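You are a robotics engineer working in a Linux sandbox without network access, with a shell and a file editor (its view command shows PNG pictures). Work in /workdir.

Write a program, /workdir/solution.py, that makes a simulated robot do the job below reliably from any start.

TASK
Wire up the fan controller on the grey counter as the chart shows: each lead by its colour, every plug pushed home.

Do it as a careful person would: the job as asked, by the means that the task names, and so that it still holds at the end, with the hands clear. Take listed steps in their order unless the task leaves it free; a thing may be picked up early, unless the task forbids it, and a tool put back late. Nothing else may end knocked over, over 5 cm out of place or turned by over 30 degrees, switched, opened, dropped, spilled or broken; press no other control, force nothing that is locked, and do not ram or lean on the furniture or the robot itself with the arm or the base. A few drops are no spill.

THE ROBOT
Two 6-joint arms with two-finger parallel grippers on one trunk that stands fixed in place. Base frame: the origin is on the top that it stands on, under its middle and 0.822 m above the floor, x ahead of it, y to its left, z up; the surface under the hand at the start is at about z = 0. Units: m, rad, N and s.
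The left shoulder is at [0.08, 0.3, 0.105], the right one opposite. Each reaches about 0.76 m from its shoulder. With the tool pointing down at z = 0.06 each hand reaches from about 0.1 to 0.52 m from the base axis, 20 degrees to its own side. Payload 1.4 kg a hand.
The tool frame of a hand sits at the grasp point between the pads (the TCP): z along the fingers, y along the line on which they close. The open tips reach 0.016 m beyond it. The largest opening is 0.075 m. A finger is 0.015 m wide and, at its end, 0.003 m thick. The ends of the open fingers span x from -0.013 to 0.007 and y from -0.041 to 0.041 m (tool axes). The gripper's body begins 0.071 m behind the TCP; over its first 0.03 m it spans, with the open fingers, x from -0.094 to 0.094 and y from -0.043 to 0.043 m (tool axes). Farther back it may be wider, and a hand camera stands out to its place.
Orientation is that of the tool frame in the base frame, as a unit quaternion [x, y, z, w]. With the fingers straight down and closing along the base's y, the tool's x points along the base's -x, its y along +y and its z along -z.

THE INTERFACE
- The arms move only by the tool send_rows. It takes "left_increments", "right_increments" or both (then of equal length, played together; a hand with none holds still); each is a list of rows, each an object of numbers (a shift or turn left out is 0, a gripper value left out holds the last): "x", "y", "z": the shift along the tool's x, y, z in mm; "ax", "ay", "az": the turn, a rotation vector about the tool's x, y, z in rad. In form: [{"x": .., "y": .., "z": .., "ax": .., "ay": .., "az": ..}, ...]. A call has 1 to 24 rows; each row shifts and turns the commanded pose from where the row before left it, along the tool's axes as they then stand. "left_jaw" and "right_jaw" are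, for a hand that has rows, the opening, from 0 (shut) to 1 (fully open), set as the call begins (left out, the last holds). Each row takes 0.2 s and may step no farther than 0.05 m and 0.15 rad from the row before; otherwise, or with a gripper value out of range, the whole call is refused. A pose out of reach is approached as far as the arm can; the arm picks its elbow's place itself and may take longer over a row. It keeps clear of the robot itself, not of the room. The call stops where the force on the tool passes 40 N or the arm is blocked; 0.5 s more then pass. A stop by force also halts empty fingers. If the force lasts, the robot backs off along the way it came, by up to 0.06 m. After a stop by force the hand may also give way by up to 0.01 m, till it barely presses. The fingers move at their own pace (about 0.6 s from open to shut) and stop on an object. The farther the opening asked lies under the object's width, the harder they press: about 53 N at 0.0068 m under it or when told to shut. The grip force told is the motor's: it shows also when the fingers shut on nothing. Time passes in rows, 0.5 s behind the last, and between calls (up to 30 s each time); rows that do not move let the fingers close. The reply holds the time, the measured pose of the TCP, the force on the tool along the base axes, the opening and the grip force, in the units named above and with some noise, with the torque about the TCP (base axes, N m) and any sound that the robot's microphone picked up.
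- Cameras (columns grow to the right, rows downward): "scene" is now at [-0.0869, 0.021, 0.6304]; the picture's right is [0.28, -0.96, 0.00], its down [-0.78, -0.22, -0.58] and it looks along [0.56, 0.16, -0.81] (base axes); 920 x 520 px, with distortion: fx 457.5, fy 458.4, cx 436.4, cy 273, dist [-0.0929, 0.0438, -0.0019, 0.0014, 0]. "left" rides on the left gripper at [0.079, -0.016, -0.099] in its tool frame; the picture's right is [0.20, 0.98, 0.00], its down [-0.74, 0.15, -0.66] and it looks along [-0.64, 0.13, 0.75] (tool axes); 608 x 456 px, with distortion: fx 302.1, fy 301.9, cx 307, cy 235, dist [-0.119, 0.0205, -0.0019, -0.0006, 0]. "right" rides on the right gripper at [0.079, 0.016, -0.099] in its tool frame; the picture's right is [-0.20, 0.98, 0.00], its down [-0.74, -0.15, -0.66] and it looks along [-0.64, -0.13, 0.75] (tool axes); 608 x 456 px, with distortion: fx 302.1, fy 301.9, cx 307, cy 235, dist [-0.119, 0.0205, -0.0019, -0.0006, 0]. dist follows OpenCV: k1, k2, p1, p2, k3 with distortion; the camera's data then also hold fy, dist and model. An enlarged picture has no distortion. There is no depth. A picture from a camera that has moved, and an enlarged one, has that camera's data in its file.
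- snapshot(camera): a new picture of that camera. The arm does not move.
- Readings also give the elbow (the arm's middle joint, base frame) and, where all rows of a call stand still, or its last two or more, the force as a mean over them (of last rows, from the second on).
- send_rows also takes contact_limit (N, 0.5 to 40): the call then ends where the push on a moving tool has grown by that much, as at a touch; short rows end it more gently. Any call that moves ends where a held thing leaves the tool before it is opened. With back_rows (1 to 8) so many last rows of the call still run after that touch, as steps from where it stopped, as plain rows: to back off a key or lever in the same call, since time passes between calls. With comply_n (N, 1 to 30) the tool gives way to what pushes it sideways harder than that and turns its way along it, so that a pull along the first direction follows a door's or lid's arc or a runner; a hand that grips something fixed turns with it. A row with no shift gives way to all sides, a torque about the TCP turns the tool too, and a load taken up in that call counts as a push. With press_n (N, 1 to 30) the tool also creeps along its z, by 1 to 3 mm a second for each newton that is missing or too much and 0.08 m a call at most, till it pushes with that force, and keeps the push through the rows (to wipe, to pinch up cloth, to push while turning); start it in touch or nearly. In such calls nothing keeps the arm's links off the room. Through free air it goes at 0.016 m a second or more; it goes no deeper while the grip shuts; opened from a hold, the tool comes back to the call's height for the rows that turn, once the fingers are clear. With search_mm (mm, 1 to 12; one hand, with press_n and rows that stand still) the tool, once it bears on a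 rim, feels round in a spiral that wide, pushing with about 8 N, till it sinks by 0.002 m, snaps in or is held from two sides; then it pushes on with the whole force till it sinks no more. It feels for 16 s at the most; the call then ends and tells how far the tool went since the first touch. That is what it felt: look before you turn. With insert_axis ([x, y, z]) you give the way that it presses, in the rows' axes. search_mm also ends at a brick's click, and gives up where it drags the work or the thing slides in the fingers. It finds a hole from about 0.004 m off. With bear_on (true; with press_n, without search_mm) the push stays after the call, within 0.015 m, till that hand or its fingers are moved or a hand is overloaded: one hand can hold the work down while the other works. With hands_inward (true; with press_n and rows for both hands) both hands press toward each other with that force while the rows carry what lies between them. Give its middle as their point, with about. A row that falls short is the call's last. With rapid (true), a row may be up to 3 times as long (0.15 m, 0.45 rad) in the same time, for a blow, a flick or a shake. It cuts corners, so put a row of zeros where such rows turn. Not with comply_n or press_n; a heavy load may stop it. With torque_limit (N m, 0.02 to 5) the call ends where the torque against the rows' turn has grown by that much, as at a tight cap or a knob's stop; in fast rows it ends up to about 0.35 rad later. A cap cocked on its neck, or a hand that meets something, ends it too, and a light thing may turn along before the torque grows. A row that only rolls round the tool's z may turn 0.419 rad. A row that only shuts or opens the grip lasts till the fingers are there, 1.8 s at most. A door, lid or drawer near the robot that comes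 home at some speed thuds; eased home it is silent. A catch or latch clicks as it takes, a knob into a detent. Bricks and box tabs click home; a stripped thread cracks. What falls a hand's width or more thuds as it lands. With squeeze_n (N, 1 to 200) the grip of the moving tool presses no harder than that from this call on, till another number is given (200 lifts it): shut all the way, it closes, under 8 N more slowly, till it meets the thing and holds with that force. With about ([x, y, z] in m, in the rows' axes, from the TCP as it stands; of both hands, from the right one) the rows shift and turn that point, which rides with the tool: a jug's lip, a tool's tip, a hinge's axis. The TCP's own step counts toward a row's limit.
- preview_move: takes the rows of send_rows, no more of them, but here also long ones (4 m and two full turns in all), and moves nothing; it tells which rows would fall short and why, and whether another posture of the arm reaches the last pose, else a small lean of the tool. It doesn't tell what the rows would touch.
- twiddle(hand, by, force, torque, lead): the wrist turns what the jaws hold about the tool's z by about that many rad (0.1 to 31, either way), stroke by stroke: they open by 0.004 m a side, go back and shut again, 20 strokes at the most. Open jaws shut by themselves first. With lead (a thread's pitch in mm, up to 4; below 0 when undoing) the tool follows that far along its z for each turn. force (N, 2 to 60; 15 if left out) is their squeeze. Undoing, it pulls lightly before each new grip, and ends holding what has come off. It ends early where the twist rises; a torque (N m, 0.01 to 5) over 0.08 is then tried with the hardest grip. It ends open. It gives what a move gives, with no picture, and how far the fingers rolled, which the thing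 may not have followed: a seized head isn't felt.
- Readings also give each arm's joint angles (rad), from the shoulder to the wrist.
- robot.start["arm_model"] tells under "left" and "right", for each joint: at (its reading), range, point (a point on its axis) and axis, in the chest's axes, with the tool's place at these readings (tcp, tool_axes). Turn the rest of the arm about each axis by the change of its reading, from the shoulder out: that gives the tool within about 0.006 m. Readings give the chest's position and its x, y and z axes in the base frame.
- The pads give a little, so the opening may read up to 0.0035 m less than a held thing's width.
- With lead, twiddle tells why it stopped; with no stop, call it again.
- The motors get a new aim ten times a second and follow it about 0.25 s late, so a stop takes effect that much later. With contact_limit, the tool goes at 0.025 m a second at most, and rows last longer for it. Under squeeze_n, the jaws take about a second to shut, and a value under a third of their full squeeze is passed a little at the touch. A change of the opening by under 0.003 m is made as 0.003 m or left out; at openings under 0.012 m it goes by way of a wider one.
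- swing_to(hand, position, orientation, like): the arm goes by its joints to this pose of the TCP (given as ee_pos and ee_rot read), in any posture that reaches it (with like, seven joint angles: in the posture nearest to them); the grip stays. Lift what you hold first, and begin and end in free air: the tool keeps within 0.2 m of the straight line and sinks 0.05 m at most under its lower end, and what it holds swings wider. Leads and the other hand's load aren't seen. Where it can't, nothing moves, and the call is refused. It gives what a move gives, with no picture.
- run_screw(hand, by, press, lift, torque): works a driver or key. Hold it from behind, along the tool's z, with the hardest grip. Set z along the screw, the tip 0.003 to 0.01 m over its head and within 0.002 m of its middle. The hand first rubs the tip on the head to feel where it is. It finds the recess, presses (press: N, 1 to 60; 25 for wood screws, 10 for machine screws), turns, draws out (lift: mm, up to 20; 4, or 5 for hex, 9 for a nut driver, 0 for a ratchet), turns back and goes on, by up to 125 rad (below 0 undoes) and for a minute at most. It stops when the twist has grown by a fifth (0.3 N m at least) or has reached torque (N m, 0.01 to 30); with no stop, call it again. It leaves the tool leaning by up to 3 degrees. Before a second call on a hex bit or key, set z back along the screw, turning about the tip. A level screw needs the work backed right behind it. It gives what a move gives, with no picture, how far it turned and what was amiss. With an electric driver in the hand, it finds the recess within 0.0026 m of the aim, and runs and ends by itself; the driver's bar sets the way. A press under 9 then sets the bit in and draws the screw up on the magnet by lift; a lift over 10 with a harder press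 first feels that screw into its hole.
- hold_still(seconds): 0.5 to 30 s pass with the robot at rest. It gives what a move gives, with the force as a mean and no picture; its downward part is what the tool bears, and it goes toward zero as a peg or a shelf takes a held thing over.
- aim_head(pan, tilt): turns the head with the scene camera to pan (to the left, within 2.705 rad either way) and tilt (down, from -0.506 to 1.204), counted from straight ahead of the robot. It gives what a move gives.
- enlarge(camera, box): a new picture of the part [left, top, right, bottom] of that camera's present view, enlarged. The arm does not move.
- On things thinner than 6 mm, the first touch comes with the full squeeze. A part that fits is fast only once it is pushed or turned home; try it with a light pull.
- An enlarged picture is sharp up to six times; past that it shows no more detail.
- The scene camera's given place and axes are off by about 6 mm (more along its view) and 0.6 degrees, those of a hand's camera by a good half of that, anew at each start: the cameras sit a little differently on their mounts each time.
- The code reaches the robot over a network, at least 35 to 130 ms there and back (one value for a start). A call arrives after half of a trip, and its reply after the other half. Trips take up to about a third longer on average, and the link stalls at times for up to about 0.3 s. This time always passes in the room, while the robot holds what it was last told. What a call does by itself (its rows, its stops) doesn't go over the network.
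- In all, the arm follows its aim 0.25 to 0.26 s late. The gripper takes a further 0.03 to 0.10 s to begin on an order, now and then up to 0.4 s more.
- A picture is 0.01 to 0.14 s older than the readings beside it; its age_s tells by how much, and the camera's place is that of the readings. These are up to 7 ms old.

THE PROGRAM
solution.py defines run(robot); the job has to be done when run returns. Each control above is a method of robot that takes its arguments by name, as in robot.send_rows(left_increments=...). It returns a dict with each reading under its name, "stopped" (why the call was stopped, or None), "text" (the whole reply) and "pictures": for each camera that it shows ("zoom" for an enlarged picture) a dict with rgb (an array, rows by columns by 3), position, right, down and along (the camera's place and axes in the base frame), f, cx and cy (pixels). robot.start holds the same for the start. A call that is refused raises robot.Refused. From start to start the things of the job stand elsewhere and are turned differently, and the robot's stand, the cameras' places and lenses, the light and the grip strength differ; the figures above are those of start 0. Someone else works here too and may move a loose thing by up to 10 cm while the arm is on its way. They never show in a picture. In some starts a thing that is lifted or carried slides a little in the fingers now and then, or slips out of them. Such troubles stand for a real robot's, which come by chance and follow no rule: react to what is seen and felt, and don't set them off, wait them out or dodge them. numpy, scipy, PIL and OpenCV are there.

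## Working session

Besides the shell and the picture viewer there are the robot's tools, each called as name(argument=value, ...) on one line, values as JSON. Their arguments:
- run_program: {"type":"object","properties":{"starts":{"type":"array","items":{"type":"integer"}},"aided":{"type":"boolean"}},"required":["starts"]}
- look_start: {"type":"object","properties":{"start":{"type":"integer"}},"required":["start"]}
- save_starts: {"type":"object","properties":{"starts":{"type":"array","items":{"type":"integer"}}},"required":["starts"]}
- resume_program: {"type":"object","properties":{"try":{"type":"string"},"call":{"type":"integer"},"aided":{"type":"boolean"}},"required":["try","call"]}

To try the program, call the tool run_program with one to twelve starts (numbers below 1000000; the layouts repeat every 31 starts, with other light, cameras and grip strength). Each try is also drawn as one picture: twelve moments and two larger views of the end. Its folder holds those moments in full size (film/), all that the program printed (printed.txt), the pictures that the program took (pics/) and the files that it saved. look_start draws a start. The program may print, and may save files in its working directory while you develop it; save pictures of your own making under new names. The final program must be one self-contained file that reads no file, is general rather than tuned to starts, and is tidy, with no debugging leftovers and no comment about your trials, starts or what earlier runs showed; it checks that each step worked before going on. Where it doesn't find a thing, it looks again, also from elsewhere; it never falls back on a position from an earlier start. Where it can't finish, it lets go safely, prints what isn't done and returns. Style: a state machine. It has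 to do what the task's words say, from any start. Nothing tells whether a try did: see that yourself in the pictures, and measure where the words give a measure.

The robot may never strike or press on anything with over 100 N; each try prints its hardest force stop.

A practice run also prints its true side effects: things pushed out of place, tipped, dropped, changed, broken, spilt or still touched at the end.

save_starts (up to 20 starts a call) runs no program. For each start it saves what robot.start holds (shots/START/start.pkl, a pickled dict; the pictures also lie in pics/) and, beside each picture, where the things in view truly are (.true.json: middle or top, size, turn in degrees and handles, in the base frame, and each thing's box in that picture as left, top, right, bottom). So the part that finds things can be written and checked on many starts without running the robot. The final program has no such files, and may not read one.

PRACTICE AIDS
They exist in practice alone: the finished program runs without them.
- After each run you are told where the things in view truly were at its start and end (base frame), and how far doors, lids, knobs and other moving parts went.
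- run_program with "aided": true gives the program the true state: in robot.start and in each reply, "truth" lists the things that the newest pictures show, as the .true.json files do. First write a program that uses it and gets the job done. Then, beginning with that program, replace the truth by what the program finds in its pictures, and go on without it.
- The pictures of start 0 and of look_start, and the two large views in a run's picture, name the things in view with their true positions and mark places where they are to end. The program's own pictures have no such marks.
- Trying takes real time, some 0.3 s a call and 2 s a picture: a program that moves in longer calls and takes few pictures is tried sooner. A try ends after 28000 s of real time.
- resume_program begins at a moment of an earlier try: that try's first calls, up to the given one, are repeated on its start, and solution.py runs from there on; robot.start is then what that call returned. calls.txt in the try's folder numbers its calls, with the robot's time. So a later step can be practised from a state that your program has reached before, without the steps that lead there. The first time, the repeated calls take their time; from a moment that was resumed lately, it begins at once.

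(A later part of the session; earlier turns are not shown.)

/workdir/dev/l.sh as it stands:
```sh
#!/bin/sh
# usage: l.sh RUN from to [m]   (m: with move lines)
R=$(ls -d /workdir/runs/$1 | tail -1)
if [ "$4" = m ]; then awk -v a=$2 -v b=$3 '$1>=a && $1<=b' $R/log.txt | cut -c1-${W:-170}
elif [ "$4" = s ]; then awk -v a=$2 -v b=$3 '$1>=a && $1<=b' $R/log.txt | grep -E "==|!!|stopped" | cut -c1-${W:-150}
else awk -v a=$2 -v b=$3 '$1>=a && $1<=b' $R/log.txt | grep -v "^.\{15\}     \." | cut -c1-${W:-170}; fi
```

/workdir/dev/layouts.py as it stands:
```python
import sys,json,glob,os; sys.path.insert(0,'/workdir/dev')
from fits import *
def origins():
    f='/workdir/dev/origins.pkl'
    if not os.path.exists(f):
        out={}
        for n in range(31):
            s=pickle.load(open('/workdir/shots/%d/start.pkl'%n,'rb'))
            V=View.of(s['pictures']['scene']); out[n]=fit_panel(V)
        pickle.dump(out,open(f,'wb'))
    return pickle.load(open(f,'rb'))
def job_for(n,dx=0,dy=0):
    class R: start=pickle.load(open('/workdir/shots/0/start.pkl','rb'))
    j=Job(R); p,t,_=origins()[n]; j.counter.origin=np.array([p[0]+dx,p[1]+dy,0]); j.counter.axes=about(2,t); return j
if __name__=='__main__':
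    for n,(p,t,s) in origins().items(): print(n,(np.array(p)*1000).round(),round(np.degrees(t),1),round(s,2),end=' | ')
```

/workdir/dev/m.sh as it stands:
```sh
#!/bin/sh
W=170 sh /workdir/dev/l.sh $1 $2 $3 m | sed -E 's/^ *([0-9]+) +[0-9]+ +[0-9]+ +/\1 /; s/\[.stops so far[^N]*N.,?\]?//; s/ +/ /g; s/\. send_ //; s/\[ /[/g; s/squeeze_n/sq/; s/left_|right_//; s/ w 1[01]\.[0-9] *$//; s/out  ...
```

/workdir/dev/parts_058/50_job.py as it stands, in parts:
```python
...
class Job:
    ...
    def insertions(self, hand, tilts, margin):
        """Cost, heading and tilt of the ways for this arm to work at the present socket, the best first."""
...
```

```bash
cd /workdir && for s in 115 119 113; do echo "--- $s"; sh dev/sum.sh 058_start$s; done
```

```text
--- 115

20 red con.POW L (240,247) c0.55 t32 26/-4/55 27/-5/28 c OK
90 red bat.POW L (372,89) c1.76 t14 F ->(375,25)@-120
95 red bat.POW R (372,89) c1.69 t14 F ->(375,-25)@-75 !plug is not where it was
107 red bat.POW L (372,90) c2.08 t14 F ->(375,25)@-120 !plug is not where it was
118 red bat.POW L (381,143) c2.18 t-14
121 red bat.POW L (335,127) c1.72 t32 !plug is not where it was
131 red bat.POW L (368,89) c2.38 t29 F ->(250,25)@-135
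135 red bat.POW L (368,89) c2.35 t14 r14 F ->(250,25)@-120 !plug is not where it was
147 red bat.POW R (385,147) c2.56 t-29 F ->(250,200)@90
152 red bat.POW L (384,188) c1.66 t13 r-14 !plug is not where it was
163 red bat.POW L (372,90) c2.96 t29 F ->(250,25)@-135
169 red bat.POW R (372,90) c2.20 t29 F ->(375,-25)@-75 !plug is not where it was
188 search
196 red bat.POW L (368,470) c1.10 t13 !plug is not where it was
207 search
237 red bat.POW L (453,182) c3.42 t-14 F ->(375,-25)@-75 TUG !fingers missed cable
255 search
284 red bat.POW L (460,188) c4.14 t-14 F ->(375,-25)@-75 TUG [stop289] !hand cannot get to lead
296 search
304 red bat.POW L (343,167) c0.64 t32 !plug is not where it was
314 search
344 red bat.POW L (460,188) c4.69 t0 F ->(225,75)@-165 TUG [stop349] !hand cannot get to lead
356 blu con.FAN L (219,403) c0.70 t32 20/-6/55 23/-7/24 c OK
424 blu blo.FAN L (259,382) c0.92 t13 17/-3/80 19/-7/46 20/-8/32 c OK
522 whi con.ALA L (399,-6) c1.32 t-14 ->(400,50)@45
558 whi con.ALA L (402,50) c0.60 t32 20/-5/57 22/-6/28 c OK
631 whi buz.ALA L (382,50) c1.46 t0 F ->(225,50)@-120
663 whi buz.ALA R (220,43) c1.64 t0 ->(125,150)@180
695 whi buz.ALA L (121,140) c0.96 t32 21/-6/62 22/-5/24 c OK
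770 gre con.MEA L (168,75) c0.81 t13 20/-3/78 22/-5/39 24/-7/24 c OK
868 gre hub.MEA L (191,160) c1.02 t23 22/-5/65 23/-6/19 c OK
947 yel con.PIT L (391,479) c0.99 t0 ->(225,500)@-149
978 yel con.PIT L (227,500) c0.72 t13 20/-3/77 22/-6/47 26/-8/21 c OK
1074 yel hub.PIT L (459,454) c1.33 t-29 F ->(250,575)@119
1105 yel hub.PIT L (253,582) c1.32 t0 F ->(200,550)@135
1137 search
1158 yel hub.PIT L (330,15) c1.22 t2 !plug is not where it was
1171 search
1187 yel hub.PIT L (197,575) c0.82 t32 19/-6/56 22/-9/24 c OK
1265 ora bat.LIG L (335,14) c0.77 t2 !plug is not where it was
1276 ora bat.LIG L (292,10) c0.84 t2
1281 ora bat.LIG R (339,-2) c0.47 t0 19/-1/88 !plug cannot be stood up in finge
1316 ora bat.LIG R (302,-36) c0.64 t32 !hand cannot get to lead
1328 ora bat.LIG R (319,-70) c0.62 t32
1330 ora bat.LIG R (319,-70) c0.62 t32 22/-5/54 23/-5/27 c OK
1418 ora gri.LIG R (339,-53) c0.72 t13 22/-2/75 22/-2/36 c OK
1490 red bat.POW L (336,88) c2.13 t29 F ->(225,-50)@-149
1525 red bat.POW R (232,-41) c0.86 t13 21/-3/75 24/-4/22 c !socket is out of reach with this
1587 red bat.POW R (324,-107) c0.78 t13 20/-3/76 !plug has left fingers
1633 red bat.POW R (516,-73) c3.40 t-29 ->(275,-125)@-165
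1637 red bat.POW L (435,-7) c2.63 t-14 ->(252,8)@6 TUG
1668 red bat.POW L (325,-78) c1.28 t-14 F ->(250,-125)@-120
--- 119

20 red con.POW L (130,95) c1.28 t13 r-14 !arm was stopped on its way
28 red con.POW R (130,95) c1.47 t2 r-14 21/-4/87 22/-6/59 25/-8/26 c OK
120 red bat.POW L (105,116) c1.09 t23 21/-4/64 25/-6/13 c !socket is out of reach with this
174 red bat.POW R (339,-92) c0.67 t2 20/3/71 19/2/41 18/-2/15 c OK
281 blu con.FAN L (218,313) c0.68 t32 22/-3/55 24/-5/23 c OK
352 blu blo.FAN L (178,294) c1.78 t23 r14
354 blu blo.FAN L (178,294) c2.35 t23 r14 24/-7/50 28/-8/24 c OK
422 whi con.ALA L (359,-56) c1.41 t13 r-14 20/-5/77 23/-8/40 24/-8/22 c OK
519 whi buz.ALA R (351,-48) c2.59 t14 F ->(150,125)@165
554 whi buz.ALA L (159,135) c0.98 t2 22/1/75 22/0/50 21/-0/25 c OK
651 gre con.MEA L (150,-82) c0.92 t2
654 gre con.MEA L (106,-83) c1.55 t2 r14 21/-3/88 23/-7/56 26/-7/23 c OK
754 gre hub.MEA R (208,-56) c1.75 t-29 ->(125,125)@180
796 gre hub.MEA L (131,127) c1.06 t2 20/-1/80 22/-3/54 21/-3/23 c OK
897 yel con.PIT L (332,339) c0.98 t29 ->(175,325)@-135
929 yel con.PIT L (180,325) c0.53 t32 22/-5/58 25/-5/21 c OK
999 yel hub.PIT L (370,342) c2.04 t-14 ->(262,7)@8 TUG
1031 yel hub.PIT L (282,273) c1.25 t23 22/-6/64 26/-8/25 c OK
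1104 ora bat.LIG L (267,-72) c1.43 t0 ->(175,-100)@180
1140 ora bat.LIG R (178,-99) c0.74 t32 21/-3/54 24/-6/15 c OK
1218 ora gri.LIG R (286,-54) c0.83 t23 22/-3/64 24/-5/36 24/-6/24 c OK
--- 113

20 red con.POW R (201,80) c0.71 t2 20/-2/87 21/-3/53 22/-4/41 22/-5/42 22/-4/40 c OK
170 red bat.POW R (166,60) c1.05 t2 19/-1/92 20/-5/53 21/-6/36 c OK
267 blu con.FAN L (163,194) c1.20 t32 23/-5/54 26/-6/14 c w w OK
363 blu blo.FAN L (164,227) c1.47 t32 24/-5/50 25/-4/34 c OK
443 whi con.ALA L (462,-45) c3.96 t32 r14
449 whi con.ALA R (462,-45) c2.11 t-14 F ->(225,0)@135
482 red bat.POW L (426,43) c1.79 t29 F ->(175,-125)@180
486 red bat.POW R (460,50) c0.51 t32 !hand cannot get to lead
497 red bat.POW L (426,43) c1.78 t29 F ->(175,-125)@180 !fingers missed plug
516 red bat.POW L (426,43) c2.30 t-29 ->(225,75)@135
521 red bat.POW R (436,86) c1.80 t-18 r14 !plug is not where it was
532 red bat.POW R (426,43) c2.27 t-29 F ->(225,75)@135 !plug is not where it was
542 red bat.POW L (425,43) c2.40 t-29 ->(225,75)@135 !plug is not where it was
553 red bat.POW L (426,43) c2.68 t29 r14 F ->(175,-125)@180 !plug is not where it was
565 search
573 red bat.POW L (447,46) c1.39 t-29 ->(225,75)@135 [stop577] !hand cannot get to lead
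584 search
593 red bat.POW L (446,45) c1.68 t29 F ->(175,-125)@180
597 red bat.POW R (446,45) c1.61 t-29 F ->(225,75)@135
631 red bat.POW L (234,82) c1.34 t-14 ->(225,50)@-165
661 red bat.POW R (229,54) c0.96 t2 22/-1/95 23/-3/63 !plug has left fingers
737 red bat.POW R (552,-185) c1.93 t-29 22/-3/109 !plug cannot be stood up in finge
787 red bat.POW R (431,-196) c0.73 t2 19/-1/87 21/-4/54 21/-5/34 c OK
897 blu blo.FAN L (429,24) c4.57 t-29 r14 ->(225,100)@165 !plug is not where it was
907 blu blo.FAN L (429,24) c5.13 t-14 r14 ->(225,100)@150 !plug is not where it was
917 blu blo.FAN L (332,-25) c4.94 t14 ->(249,7)@4 TUG
946 search
962 blu blo.FAN L (438,-21) c1.95 t14 ->(265,1)@5 TUG !hand cannot get to lead
973 search !arm was stopped on its way
982 search
996 blu blo.FAN R (438,-21) c2.10 t-14 F ->(263,2)@2 TUG
1028 blu blo.FAN R (296,45) c2.84 t14 ->(100,125)@180
1031 blu blo.FAN R (296,45) c1.97 t0 ->(100,150)@180
1064 blu blo.FAN L (110,151) c2.18 t23
1067 blu blo.FAN L (110,151) c1.97 t13 r-14 24/-0/56 22/1/32 c OK
1143 whi con.ALA L (458,-35) c1.34 t13 r-14
1149 whi con.ALA R (458,-35) c1.35 t-29 F ->(250,-25)@135
1182 whi con.ALA L (230,-2) c0.87 t2 22/-5/82 23/-0/46 !plug has left fingers
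1251 whi con.ALA L (308,262) c0.41 t24
1253 whi con.ALA L (308,262) c0.53 t32 [stop1271] !hand cannot get to lead
1278 whi con.ALA L (314,263) c1.03 t23 24/-6/62 28/-7/18 c OK
1346 whi buz.ALA L (322,-28) c0.93 t2
1349 whi buz.ALA L (322,-28) c0.77 t32 !hand cannot get to lead
1361 whi buz.ALA L (321,-28) c2.34 t-2
1364 whi buz.ALA L (321,-28) c1.60 t0 F ->(250,100)@59 [stop1367] !hand cannot get to lead
1375 whi buz.ALA L (323,-29) c1.46 t-3 !plug is not where it was
1386 whi buz.ALA L (327,-30) c1.99 t-1
1389 whi buz.ALA L (345,-13) c2.35 t2 !plug is not where it was
1401 whi buz.ALA R (318,-28) c3.45 t0 ->(225,0)@165
1432 whi buz.ALA L (247,13) c1.38 t2 22/-6/82 24/0/131 !plug cannot be stood up in finge
1492 whi buz.ALA L (337,366) c1.61 t0 F ->(300,375)@135
1524 whi buz.ALA L (308,368) c0.83 t13 22/-1/75 23/-5/38 c w OK
1605 gre con.MEA L (236,-57) c0.86 t2 23/-1/86 24/-4/41 27/-6/17 c OK
1702 gre hub.MEA R (328,-46) c1.64 t-29 ->(200,0)@-135
1733 gre hub.MEA L (202,-8) c1.07 t23 21/-4/63 26/-9/19 c OK
1809 yel con.PIT L (359,327) c0.97 t29 ->(225,250)@-120
1841 yel con.PIT L (226,242) c0.49 t32 23/-5/53 27/-5/13 c OK
1912 yel hub.PIT L (418,330) c3.65 t-14 ->(269,6)@9 TUG
1942 yel hub.PIT L (324,273) c2.02 t14 F ->(269,2)@5 TUG
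1973 yel hub.PIT L (235,238) c0.79 t32 [stop1979] !hand cannot get to lead
```

```bash
cd /workdir && cat dev/g.py; ls runs/058_start113/dbg | grep -E "scene|after" | head -20 | tr '\n' ' '; python dev/g.py 058_start113 450,0,1400,600 2 0.9 0363_sc 0443_sc 0482_sc 0497_sc
```

```text
"""g.py RUN x0,y0,x1,y1 cols scale file...  crops of dbg pictures"""
import sys,glob,cv2,numpy as np
R=sorted(glob.glob('/workdir/runs/%s'%sys.argv[1]))[-1]; x0,y0,x1,y1=map(int,sys.argv[2].split(',')); cols=int(sys.argv[3]); s=float(sys.argv[4]); ims=[]
for n in sys.argv[5:]:
    for f in sorted(glob.glob(R+'/dbg/%s*'%n))[:1]:
        im=cv2.resize(cv2.imread(f)[y0:y1,x0:x1],None,fx=s,fy=s,interpolation=cv2.INTER_AREA if s<1 else cv2.INTER_CUBIC); cv2.putText(im,f.split('/')[-1][:9],(4,18),0,0.6,(255,255,0),2); ims.append(im)
ims+=[np.zeros_like(ims[0])]*(-len(ims)%cols)
cv2.imwrite('/workdir/view/m0.png',np.vstack([np.hstack(ims[i:i+cols]) for i in range(0,len(ims),cols)]))
0020_scene.jpg 0165_after_release.jpg 0170_scene.jpg 0262_after_release.jpg 0267_scene.jpg 0358_after_release.jpg 0363_scene.jpg 0438_after_release.jpg 0443_scene.jpg 0482_scene.jpg 0497_scene.jpg 0516_scene.jpg 0532_scene.jpg 0542_scene.jpg 0553_scene.jpg 0565_scene.jpg 0571_scene.jpg 0584_scene.jpg 0591_scene.jpg 0631_scene.jpg 
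```

View /workdir/view/m0.png

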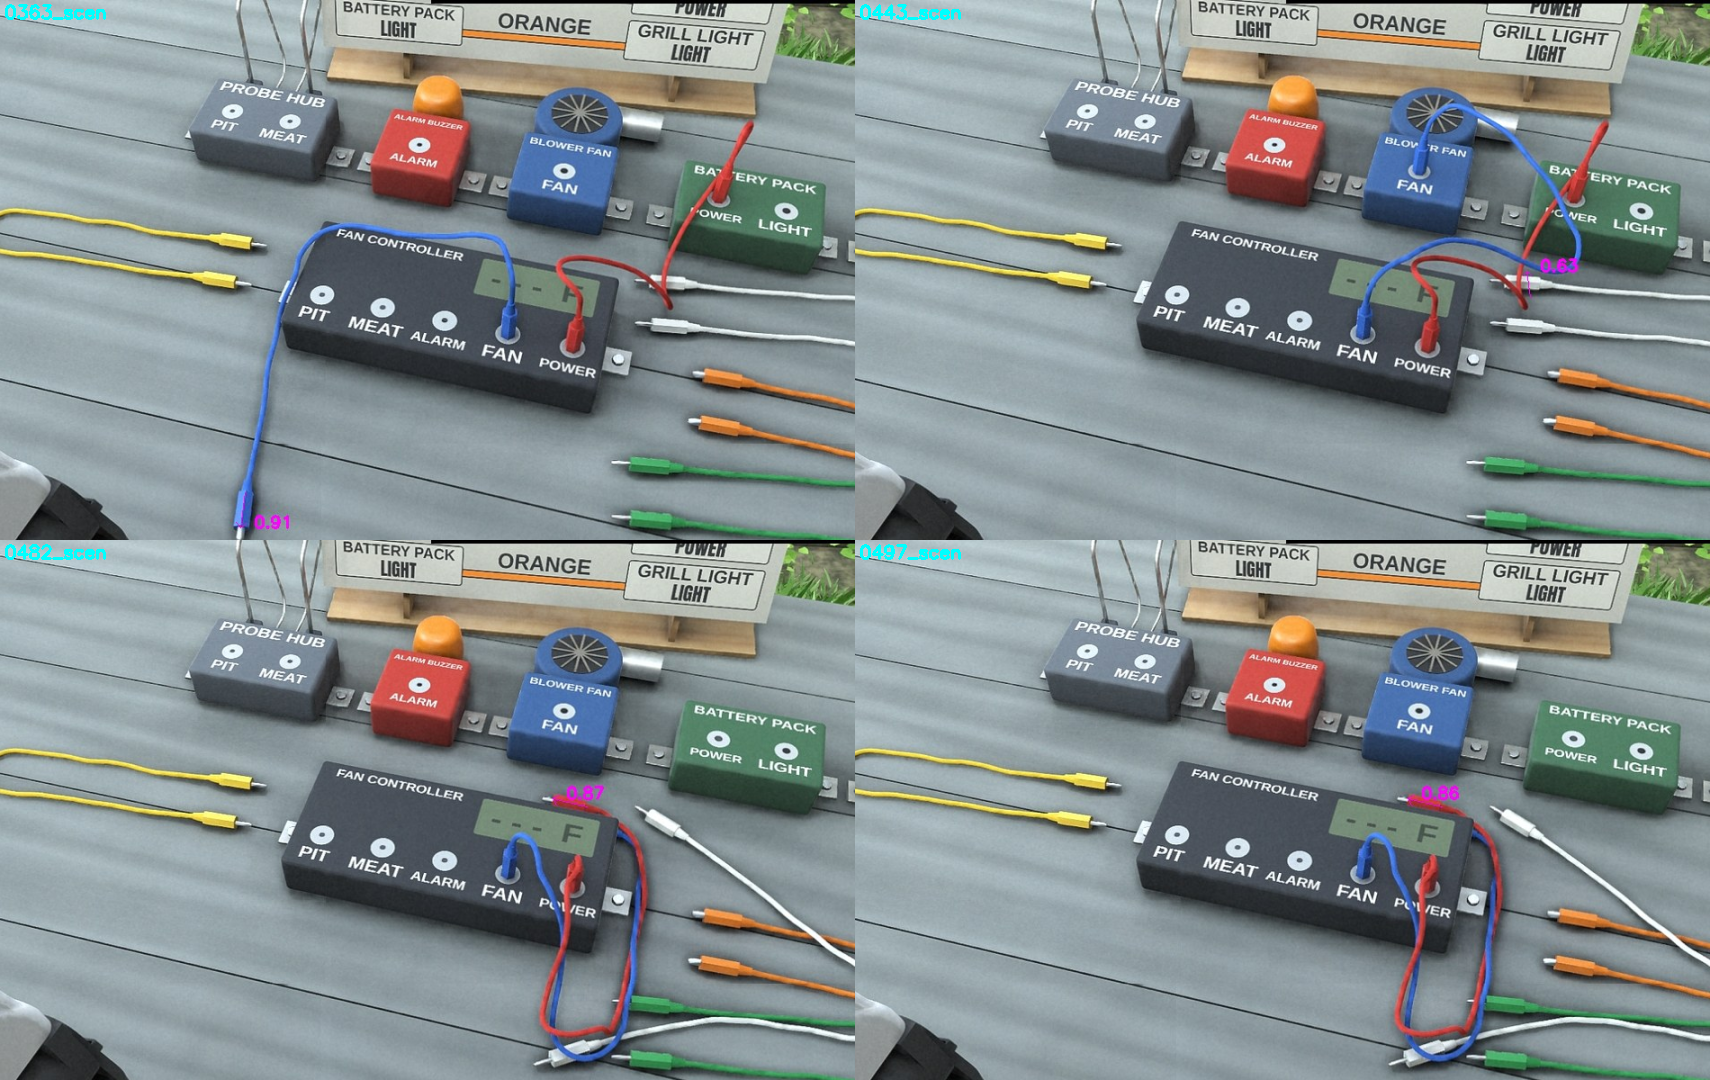

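```bash
cd /workdir && awk '$1>=815 && $1<=840' runs/058_start95/log.txt | grep -E "==|sunk|heard|send" | sed -E 's/^ *([0-9]+) +[0-9]+ +[0-9]+ +/\1 /; s/\[.stops so far[^N]*N.,?\]?//; s/ +/ /g' | cut -c1-130; echo; sh dev/m.sh 058_start97 612 618; sh dev/m.sh 058_start113 1974 1980; sh dev/m.sh 058_start115 1317 1322; sh dev/m.sh 058_start94 991 996;  sh dev/m.sh 058_start119 20 23
```

```text
815 . send_ l 7 p [325.3 232.4 87.8] F [0.7 0.4 1.4] w 10.0 
816 == enter green controller MEAT left
817 . send_ l 3 p [325. 232.8 84.7] F [-0.6 0. 0.5] w 10.0 
818 . send_ l 2 p [325.3 232.5 82.9] F [-0.4 0.8 0.9] w 10.0 
819 . send_ l 2 p [326.5 232.2 81.4] F [-0.4 -0.6 1.5] w 10.0 
820 . send_ l 2 p [326.6 232.4 80. ] F [-1.5 0.6 3.5] w 10.0 
821 . send_ l 2 p [326.6 232.6 77.9] F [-2.4 0.1 7.5] w 10.0 
822 sunk [4.8 0.1] F 6.1 travel 12.0 
823 . send_ l 6 p [326.1 233.3 75.3] F [1. 0.1 3.5] w 10.0 
824 . send_ l 3 p [326.2 232.5 74.6] F [-1.1 0.4 7. ] w 10.0 
825 . send_ l 4 p [325.7 232.8 73.2] F [-3. 0.2 11.7] w 10.0 
826 . send_ l 4 p [325.5 232.9 72. ] F [-2.3 -0.2 14.3] w 10.0 
827 sunk [10.2 0. ] F 12.9 travel 20.0 
827 == push green controller MEAT left
828 . send_ l 3 p [325. 233.4 69.9] F [-2.4 -0.7 15.6] w 10.0 
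829 . send_ l 3 p [324.4 233.7 68. ] F [-1.9 -0.1 15.3] w 10.0 ['heard: snap']
830 . send_ l 2 p [324.8 234.1 66.9] F [-1.1 -0.1 17.5] w 10.0 
830 == release green controller MEAT left
831 . send_ l 11 p [326.9 232.6 69.7] F [-1.4 0.7 1. ] w 10.0 
832 . send_ l 4 {'left_jaw': 0.267} p [326.8 232.6 69.7] F [-1. -1. 0.9] w 19.9 
833 . send_ l 8 {'contact_limit': 5} p [297. 241.8 141.7] F [ 0.1 -0.3 -0.3] w 19.9 
834 == survey green controller MEAT left
835 . send_ l 18 p [108. 680. 242.1] F [-0.5 -1.3 -1.2] w 19.9 
839 == pick green hub MEAT left at [290. 36. 7.] cost 1.60 tilt 0 roll 0 flip 1 (array([200., 50., 6.]), -135)
840 . send_ l 24 {'left_jaw': 0.267} p [205.4 221. 148.3] F [ 1. -0.4 1.5] w 19.9 

612 l 24 {'jaw': 0.267} p [247.2 202.8 126.5] F [-0.1 -0.1 -0.4] w 19.9 
613 l 12 {'jaw': 0.267} p [221. 49.8 63. ] F [0.2 0. 1. ] w 19.9 
614 seen (0.81, [191, 8, 0], -123, 0) rise 7 moved [-2.2 -6.5 -3.1]
614 seen (0.83, [190, 8, -5], -123, 0) rise 3 moved [-3. -6.7 -8.5]
615 l 8 {'contact_limit': 15, 'jaw': 0.267} p [199.4 17.5 31.7] F [0.5 -0.2 1.4] w 19.9 
616 seen (0.82, [190, 16, -8], -124, 0) rise 0 moved [-0.1 8.1 -2.9]
616 seen (0.83, [190, 17, -10], -124, 0) rise 0 moved [-0.2 8.4 -4.5]
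617 l 4 {'contact_limit': 15, 'jaw': 0.267} p [196.7 25.9 26.4] F [2.4 2.3 3.6] w 19.9 ["stopped in row 4 (left hand): t
617 !! Setback the hand cannot get to the lead
617 == recover white buzzer ALARM left
618 l 4 {'sq': 200, 'jaw': 0.267} p [196.7 25.9 26.4] F [1.7 2.1 4.5] w 19.9 
1974 l 24 {'jaw': 0.267} p [233.4 293.4 97.4] F [-1.3 -0.5 -0.7] w 19.8 
1975 l 5 {'jaw': 0.267} p [254. 273.9 56.7] F [0.2 0.3 0.1] w 19.8 
1976 seen (0.95, [230, 247, -1], -147, 0) rise 0 moved [3.8 2.2 -4.8]
1977 l 5 {'contact_limit': 15, 'jaw': 0.267} p [241.3 256.3 36.1] F [-1. 0.6 0.8] w 19.8 
1978 seen (0.92, [229, 243, -2], -153, 0) rise 0 moved [-1.2 -4.4 -1.1]
1979 l 3 {'contact_limit': 15, 'jaw': 0.267} p [241.6 257.6 34.8] F [2.3 4.4 3. ] w 19.6 ["stopped in row 2 (left hand):
1979 !! Setback the hand cannot get to the lead
1979 == recover yellow hub PIT left
1980 l 4 {'sq': 200, 'jaw': 0.267} p [241.6 257.6 34.8] F [2.2 3.9 3.5] w 19.6 
1317 r 24 {'jaw': 0.267} p [307.5 -58.1 68.8] F [-0.7 0. 0.7] w 20.5 
1318 seen (0.93, [303, -29, 9], 93, 0) rise -2 moved [12.8 -17.3 0.4]
1319 r 5 {'contact_limit': 15, 'jaw': 0.267} p [306.5 -43.5 47.2] F [0.1 0.1 0.1] w 20.5 
1320 seen (1.02, [301, -27, 8], 94, 0) rise -1 moved [-2.7 1.8 -1.6]
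1321 r 4 {'contact_limit': 15, 'jaw': 0.267} p [301.8 -42. 45. ] F [0.6 -0.4 -0.7] w 20.5 ['right hand out of reach, app
1321 !! Setback the hand cannot get to the lead
1321 == recover orange battery LIGHT right
1322 r 4 {'sq': 200, 'jaw': 0.267} p [302. -42.1 45. ] F [1.3 0.4 -0.9] w 20.5 
991 l 8 {'jaw': 0.267} p [418.1 382. 62.7] F [0. 0.4 1. ] w 19.8 
992 seen (0.81, [455, 396, 10], -160, 0) rise -3 moved [7.7 4.4 2.5]
992 seen (0.91, [454, 395, 11], 19, 0) rise 2 moved [6.3 3.2 3.5]
993 l 24 {'contact_limit': 15, 'jaw': 0.267} p [444.2 388. 63. ] F [-0.9 -0.1 1.1] w 19.8 ['left hand out of reach, appr
993 !! Setback the hand cannot get to the lead
993 == recover yellow hub PIT left
994 l 4 {'sq': 200, 'jaw': 0.267} p [443.7 387.7 63.1] F [-2.3 -2.4 0.2] w 19.8 
995 l 5 p [442.7 386.7 101. ] F [1.7 -0.3 0.2] w 19.8 
995 == survey yellow hub PIT left
996 l 24 p [192.8 658.7 238.1] F [-0.9 -0.8 0.2] w 19.8 
20 plugs red [(0.92, [130, 95, 6], -113, 0), (0.91, [90, 112, 7], -112, 0)]
20 == pick red controller POWER left at [130. 95. 6.] cost 1.28 tilt 13 roll -14 flip 0 
21 l 24 {'jaw': 0.267} p [149. 326.2 151.1] F [0.9 0.5 0.7] w 20.0 ["left hand : row 18 (row 
21 !! Setback the arm was stopped on its way
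21 == recover red controller POWER left
22 l 4 {'sq': 200, 'jaw': 0.267} p [149. 326.1 151. ] F [-0.2 -0.1 0.5] w 20.0 
23 l 1 p [149.3 325.6 155.2] F [-0.1 0.7 -0.4] w 20.0 
23 == survey red controller POWER left
```

```bash
cd /workdir && cat > /tmp/q32.py <<'E'
import sys; sys.path.insert(0,'/workdir/dev')
from layouts import *
for n in (0,2,22,26):
    j=job_for(n); c=j.counter; row=[]
    for colour,*ends in WIRING:
        for s,o in (ends,ends[::-1]):
            j.colour,j.socket,j.other_end=colour,s,o; t=''
            for h in SIDE:
                if w:=j.insertions(h,INSERT_TILTS,0.012): t+=h[0].upper()+'%d'%round(np.degrees(min(x[2] for x in w)))
            row.append('%-7s'%t); c.seated[s]=colour
    print('%2d'%n,*row)
E
python /tmp/q32.py
```

```text
 0 L11R11  R26     L11R17  L23     L11R26  L14     L11R35  L14     L11     L14     R23     R26    
 2 L11R14  L35R29  L11R23  L20     L11R32  L14     L11     L17     L11     L20     R23     R17    
22 L11R23  L26R35  L11R32  L17     L11     L11     L11     L17     L11     L20     L32R29  R20    
26 L11R11  L29R17  L11R11  L14R32  L11R20  L11     L11R29  L11     L11     L11     R11     R11    
```

```bash
cd /workdir && grep -E "^ *617 " runs/058_start97/log.txt | head -1 | cut -c100-400; grep -E "^ *1979 " runs/058_start113/log.txt | head -1| cut -c100-400; grep -E "^ *21 " runs/058_start119/log.txt | head -1| cut -c90-500;  grep -E "^ *1321 " runs/058_start115/log.txt | head -1| cut -c100-400; ls runs/058_start95/dbg | grep -E "scene" | tr '\n' ' '; python dev/g.py 058_start95 600,180,900,420 5 1.2 0839_sc 0871_sc 0963_sc 1066_sc 1098_sc 1271_sc 1305_sc 1371_sc 1444_sc 0741_sc
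```

```text
.4 2.3 3.6] w 19.9 ["stopped in row 4 (left hand): the force on the tool changed by as much as was asked; the commanded pose now lies on the row's line, as far along as th"]
.3 4.4 3. ] w 19.6 ["stopped in row 2 (left hand): the force on the tool changed by as much as was asked; the commanded pose now lies on the row's line, as far along as th"]
] w 20.0 ["left hand out of reach, approached as far as the arm can: row 18 (row 18: the arm would meet the robot's body; short by 0.016 m and 0.035 rad)"]
 0.6 -0.4 -0.7] w 20.5 ['right hand out of reach, approached as far as the arm can: row 2 (row 2: joint 6 at its end (1 is at the shoulder); short by 0.007 m and 0.017 rad)']
0020_scene.jpg 0116_scene.jpg 0175_scene.jpg 0235_scene.jpg 0307_scene.jpg 0390_scene.jpg 0467_scene.jpg 0500_scene.jpg 0599_scene.jpg 0638_scene.jpg 0741_scene.jpg 0839_scene.jpg 0871_scene.jpg 0963_scene.jpg 0996_scene.jpg 1066_scene.jpg 1098_scene.jpg 1271_scene.jpg 1305_scene.jpg 1371_scene.jpg 1444_scene.jpg 
```

View /workdir/view/m0.png

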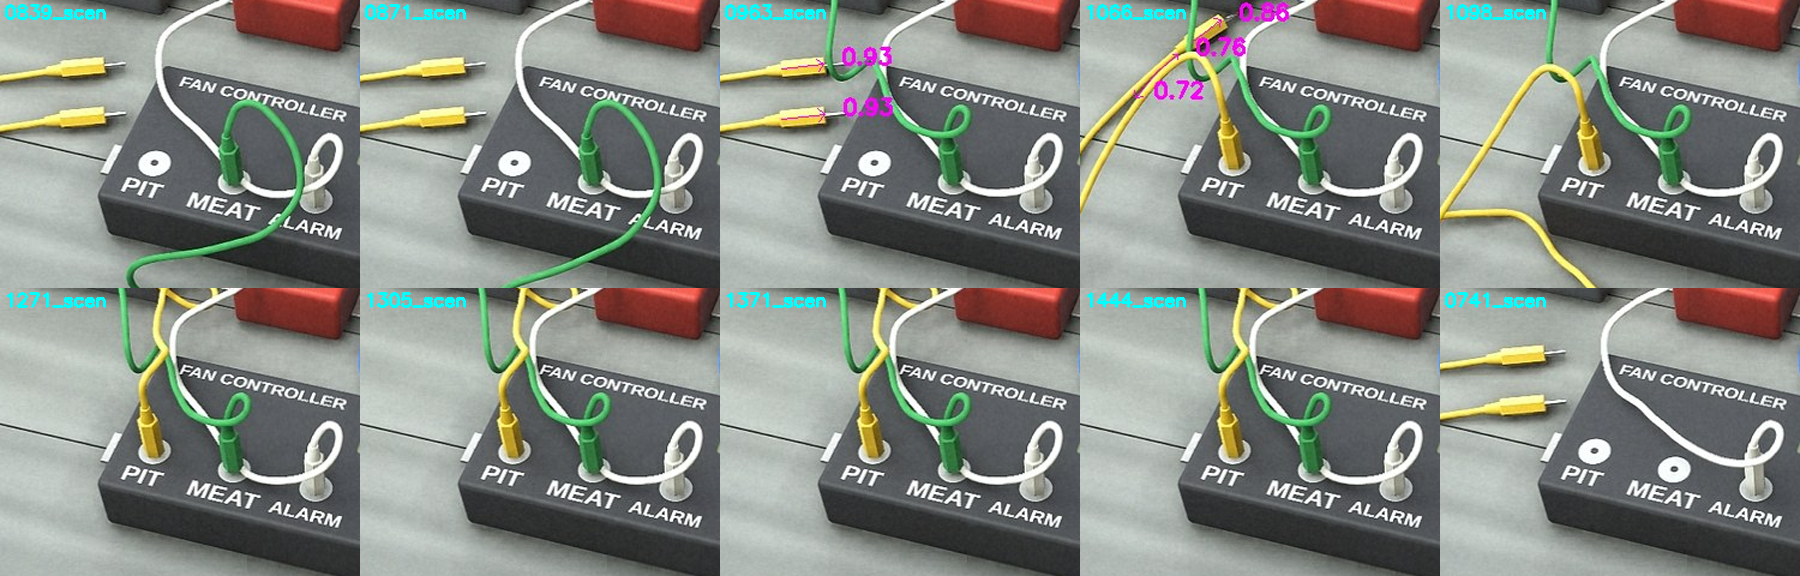

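```bash
cd /workdir && ls runs/058_start95/dbg | awk -F_ '$1>=805 && $1<=836' | tr '\n' ' '; python dev/g.py 058_start95 0,0,608,456 3 0.8 0815_held 0822_held 0827_held; grep -n "== release green controller" runs/053_start10/log.txt | cut -c1-60
```

```text
0808_held.jpg 0811_held.jpg 0812_held.jpg 0814_held.jpg 0816_held.jpg 0822_held.jpg 0827_held.jpg 0834_after_release.jpg 1266:1092 1593 1284 == release green controller MEAT left
```

View /workdir/view/m0.png

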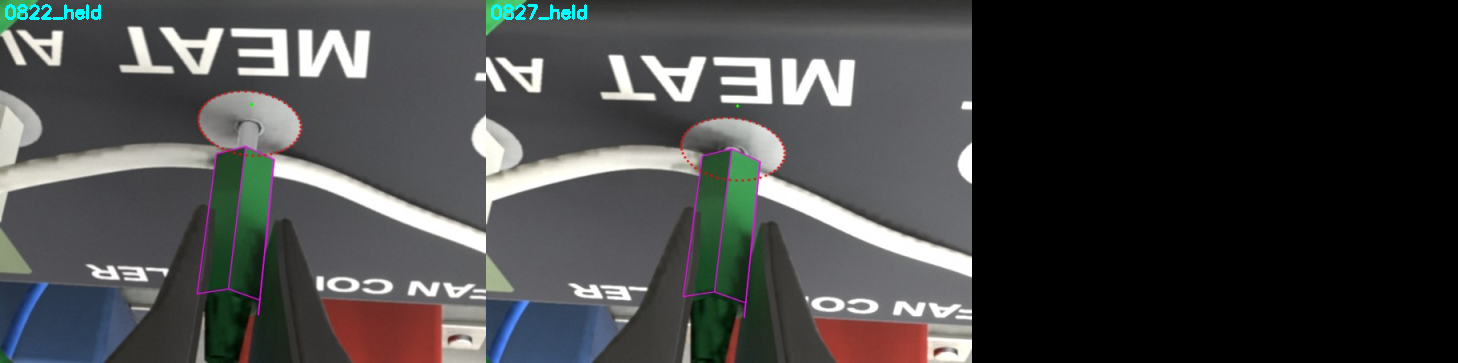

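```bash
cd /workdir && ls runs/053_start10/dbg | awk -F_ '$1>=1070 && $1<=1100' | tr '\n' ' '; awk '$1>=1080 && $1<=1096' runs/053_start10/log.txt | grep -E "==|sunk|heard|send" | sed -E 's/^ *([0-9]+) +[0-9]+ +[0-9]+ +/\1 /; s/\[.stops so far[^N]*N.,?\]?//; s/ +/ /g' | cut -c1-100; python - <<'E'
import cv2,glob,numpy as np
fs=[f for f in sorted(glob.glob('/workdir/runs/053_start10/dbg/*held*')) if 1070<=int(f.split('/')[-1][:4])<=1093][-2:]
a=np.hstack([cv2.imread(f) for f in fs])
b=cv2.resize(cv2.imread('/workdir/runs/058_start95/dbg/1271_scene.jpg')[270:380,630:900],None,fx=a.shape[1]/270,fy=a.shape[1]/270,interpolation=cv2.INTER_CUBIC)
cv2.imwrite('/workdir/view/m0.png',np.vstack([a,b]))
E
```

```text
1070_held.jpg 1073_held.jpg 1074_held.jpg 1076_held.jpg 1078_held.jpg 1080_held.jpg 1085_held.jpg 1089_held.jpg 1096_after_release.jpg 1080 sunk [-0.5 0.3] F 5.2 travel 5.5 
1081 . send_ l 7 p [325.1 279.7 82.8] F [1.5 0. 3.4] w 10.0 
1082 . send_ l 3 p [325.7 280.8 80.7] F [ 2. -0.5 2.9] w 10.0 
1083 . send_ l 2 p [325.5 280.3 78.7] F [-2. -0.3 4.7] w 10.0 
1084 . send_ l 3 p [325.5 280. 77.5] F [-1.8 -0.5 9.8] w 10.0 
1085 sunk [8.4 0.1] F 8.5 travel 13.5 
1085 == push green controller MEAT left
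1086 . send_ l 5 p [325.2 280.5 76.3] F [-2.3 -0.4 11.4] w 10.0 
1087 . send_ l 3 p [324.4 280.2 75.8] F [-0.2 0.2 14.3] w 10.0 
1088 . send_ l 4 p [323.6 280.8 73.1] F [-1.3 0.5 13.3] w 10.0 
1089 sunk [10.6 0. ] F 12.0 travel 19.5 
1090 . send_ l 2 p [323.9 280.3 71.8] F [-2. 0.1 14.7] w 10.0 
1091 . send_ l 3 p [323.2 280.9 70.1] F [-0.5 -0.7 16.1] w 10.0 ['heard: snap']
1092 . send_ l 3 p [322.3 281.4 67.9] F [-2. -0.7 20.2] w 10.0 
1092 == release green controller MEAT left
1093 . send_ l 14 p [326.1 279.5 73.2] F [-3. 0.4 3.4] w 10.0 
1094 . send_ l 4 {'left_jaw': 0.267} p [326.4 280.1 72.8] F [-0.9 0. 0.5] w 20.0 
1095 . send_ l 8 {'contact_limit': 5} p [291.9 282.8 142.5] F [ 0. -0.1 -0.9] w 20.0 
1096 == survey green controller MEAT left
```

View /workdir/view/m0.png

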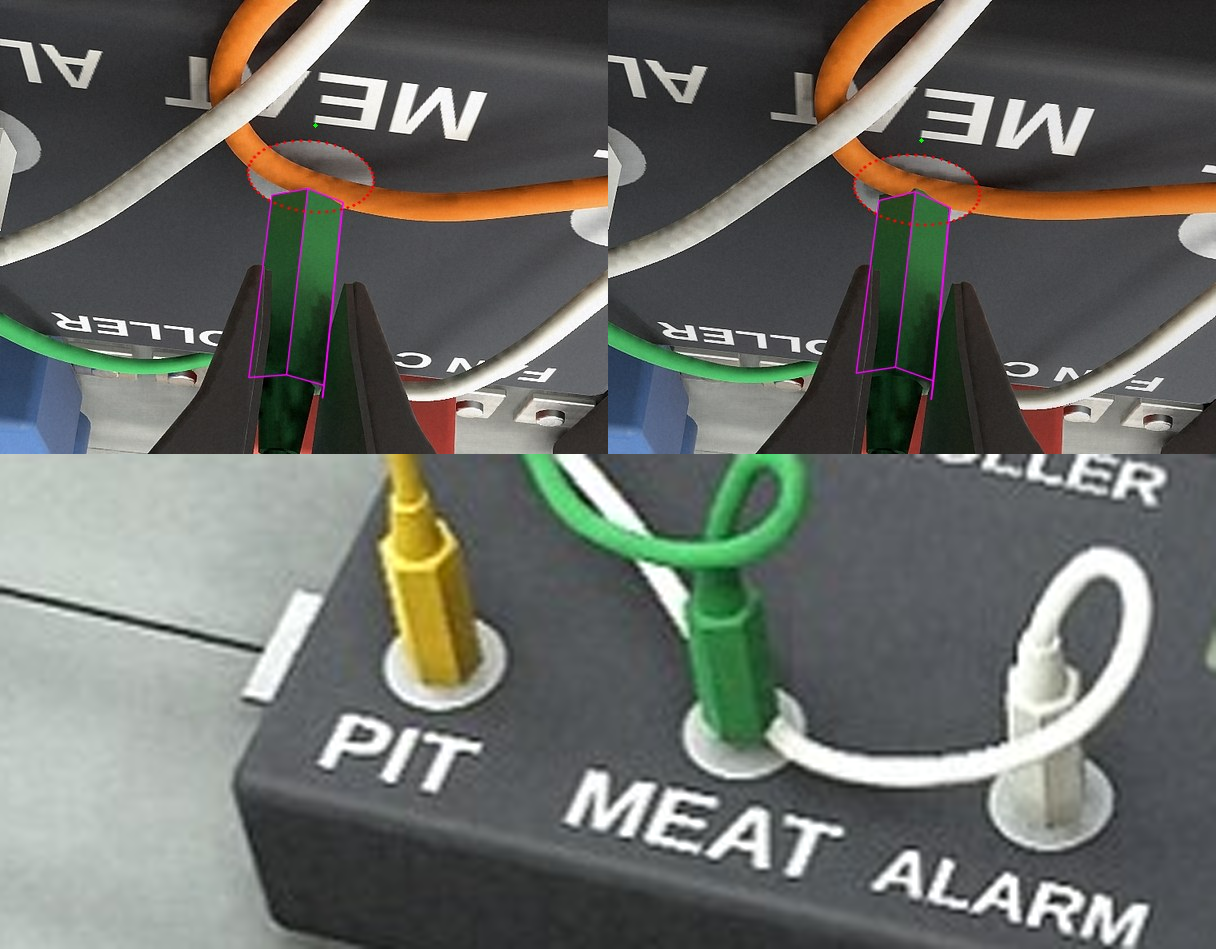

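```bash
cd /workdir && python - <<'E'
import cv2,glob,numpy as np
def im(r,n,box=(650,0,1500,560)):
    f=sorted(glob.glob('/workdir/runs/%s/dbg/%04d_scene*'%(r,n)))[0]; x0,y0,x1,y1=box
    a=cv2.resize(cv2.imread(f)[y0:y1,x0:x1],None,fx=0.7,fy=0.7,interpolation=cv2.INTER_AREA); cv2.putText(a,'%s %d'%(r[9:],n),(4,18),0,0.6,(255,255,0),2); return a
L=[im('058_start115',90),im('058_start97',1374),im('058_start97',1462),im('058_start94',1194),im('058_start94',1269),im('058_start97',1290)]
cv2.imwrite('/workdir/view/m0.png',np.vstack([np.hstack(L[:3]),np.hstack(L[3:])]))
E
```

```text
(no output)
```

View /workdir/view/m0.png

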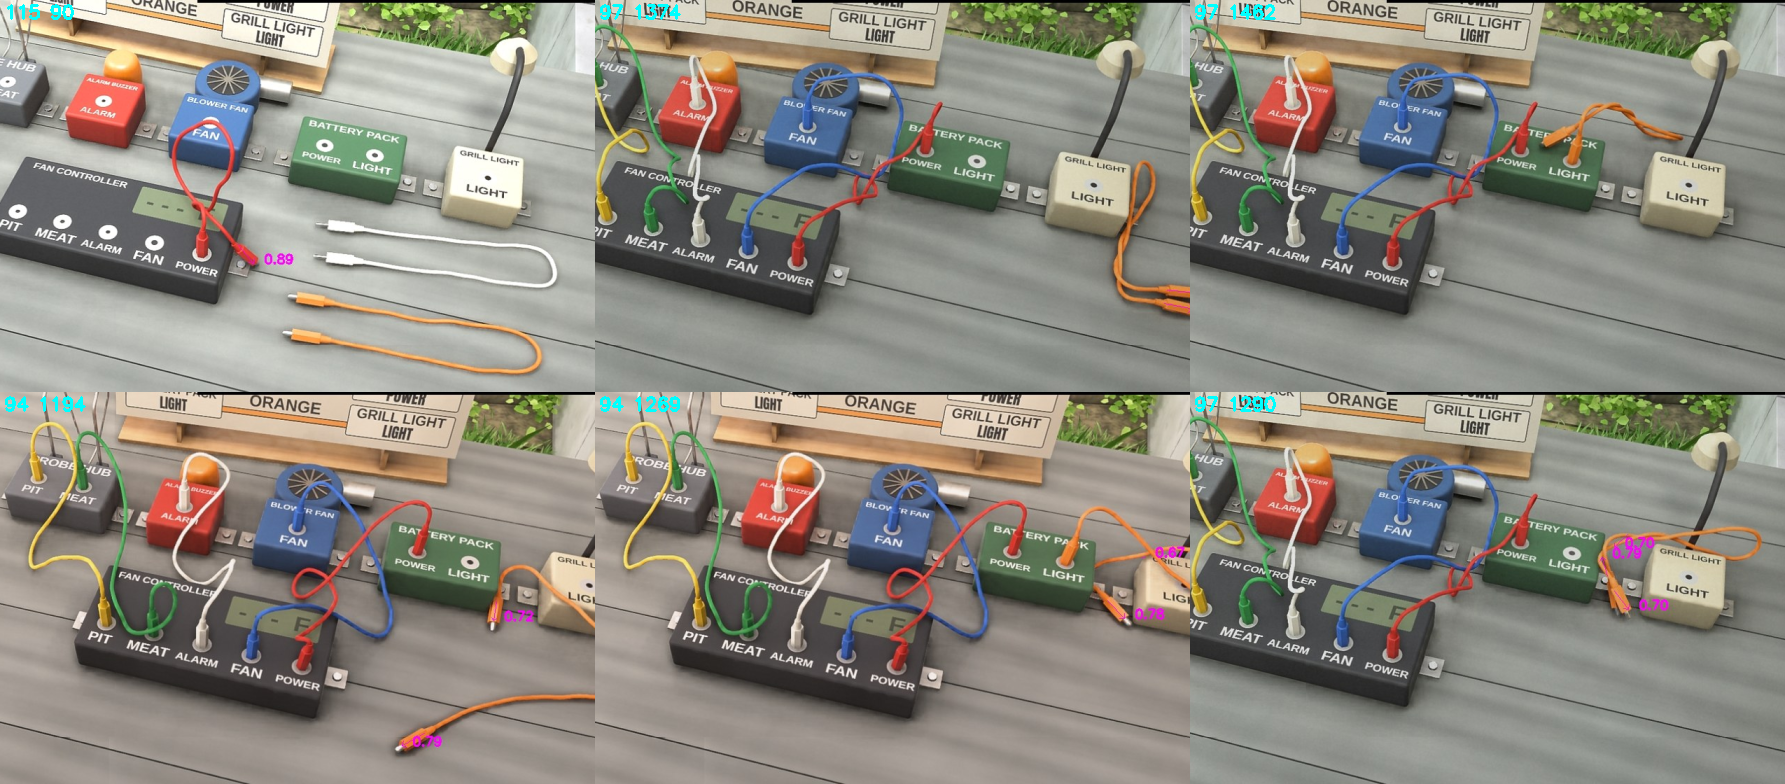

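```bash
cd /workdir && cat > dev/sw.sh <<'E'
#!/bin/sh
awk -v a=$2 -v b=$3 '$1>=a && $1<=b' /workdir/runs/$1/log.txt | grep -vE "seen|plugs" | sed -E "s/^ *([0-9]+) +[0-9]+ +[0-9]+ +/\1 /; s/\[.stops so far[^N]*N.,?\]?//; s/ +/ /g; s/\. send_ . [0-9]+ //; s/\[ /[/g; s/squeeze_n/sq/; s/'(left|right)_jaw'/j/; s/\.[0-9]( |\])/\1/g" | cut -c1-90 | awk '/lead/{printf " %s%s%s", $3,",",$4; next}{printf "\n%s",$0}'; echo
E
sh dev/sw.sh 058_start94 1156 1186; sh dev/sw.sh 058_start97 1250 1282
```

```text
1156 p [278 -102. 27] F [-0 0 2] w 20 
1157 p [277 -101 26] F [-0 -1 4] w 19 
1159 {'sq': 200, j: 0.0} p [278 -100. 26] F [-0 -1 4] w 10 
1160 p [281 -100 62. ] F [-0 0. 0] w 10 
1161 held 1.14 [19 -7 0. ] [54 1 6]
1161 == stand orange battery LIGHT right
1162 p [497 -207 83. ] F [-3 0 -0] w 10 
1163 p [512. -213 120] F [-2 0 -1] w 10 
1164 p [493 -206 93] F [2 0. 0. ] w 10 
1165 p [493 -204 89] F [3. -0 0] w 10 
1166 p [493 -205 86] F [2 1. 1. ] w 10 
1167 p [493 -205 82] F [2 0 0] w 10 
1168 p [493 -204 79] F [2 0 2] w 10 
1169 p [493 -204 78. ] F [1 0 5. ] w 10 
1170 p [496 -204 87] F [-1 -0 -0] w 10 
1171 held 0.94 [19 -10. -0. ] [58 1 7]
1171 held 0.94 [19 -10. -0. ] [58 1 7]
1172 p [508 -172 90] F [-2. -0 -1] w 10 
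1173 p [506 -172 49] F [1 0 -0] w 10 
1173 == swing orange battery LIGHT right
1174 p [505 -178 50] F [2 0 0. ] w 10 
1175 p [502 -184 52] F [2 0 -0] w 10 
1176 p [499. -192 52] F [2. 1 0] w 10 
1177 p [498 -194 53] F [1 2 -0] w 10 
1178 p [500 -191 56] F [-1 0 0] w 10 
1179 {'sq': 6, j: 0.0} p [499 -192 54] F [1. 0 0] w 10 
1180 p [502 -193 60] F [-1 0 -1. ] w 10  [-1,-4]
1181 p [498 -195 60. ] F [-0 2 1. ] w 10  [2.,-3]
1182 p [496 -200. 62] F [-2 1 0. ] w 10  [1,-3]
1183 p [496 -200 63] F [-3 1 0. ] w 10  [1,-2]
1184 p [495 -200 64] F [-2 1 -0] w 10  [2,-1]
1185 {'sq': 200, j: 0.0} p [494 -206 65] F [-1 -0 -1] w 0 
1186 p [497 -196 66] F [-2 0. -0] w 0 

1250 p [254 -68. 31] F [0 -0 0] w 20 
1251 p [256 -66. 29] F [-0 -0 3] w 20 
1252 p [259 -64 25] F [0 0 2] w 20 
1253 p [262 -62 24] F [1 -0 5] w 20 
1255 {'sq': 200, j: 0.0} p [261 -62 24. ] F [-0 -0 4] w 9 
1256 p [258 -67 56] F [-0 -0 -0] w 9 
1257 held 1.11 [17 -9 -0. ] [56 1 15]
1257 == stand orange battery LIGHT right
1258 p [493 -107 106] F [-2 -0 -0] w 9 
1259 p [514 -113. 113] F [-2 -1 -1. ] w 9 
1260 p [504 -109 89] F [1. -0 -0] w 9 
1261 p [505 -109 85] F [3 1 0] w 9 
1262 p [505 -108 81] F [2 -0 0] w 9 
1263 p [504 -109 78] F [3 0 -0] w 9 
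1264 p [505 -110 77] F [2 1 3] w 9 
1265 p [505 -110 77. ] F [0 0. 7] w 9 
1266 p [507 -108 86] F [-2 -0 -0] w 9 
1267 held 0.97 [17 -11 -0] [59 2 14]
1267 held 0.97 [17 -11 -0] [59 2 14]
1268 p [506 -73 85] F [-3 -0 -1] w 9 
1269 p [503 -77 48. ] F [2 -0 0] w 9 
1269 == swing orange battery LIGHT right
1270 p [504 -82 50] F [2 1. 0] w 9 
1271 p [505 -90 51] F [2 1 0] w 9 
1272 p [504 -94 51] F [1 0 0] w 9 
1273 p [504 -96 52] F [3 3 -0] w 9 
1274 p [505. -94 53. ] F [-1 0 -1. ] w 9 
1275 {'sq': 6, j: 0.0} p [506 -94 54] F [-1 -0 -0] w 10 
1276 p [507 -95 58] F [-2 0 -0] w 10  [-1,-3]
1277 p [504 -98 58] F [-2 0 -0] w 10  [1,-2]
1278 p [504 -99 61] F [-2. 1 -1] w 10  [4,-2]
1279 p [504 -102 63] F [-1 1 0] w 10  [4,-2]
1280 p [504 -102 63. ] F [-3 0 0] w 10  [5,-2]
1281 {'sq': 200, j: 0.0} p [504 -110 62] F [-1 0. -0] w 0 
1282 p [506 -100 63] F [-1 -0 -0] w 0 
```

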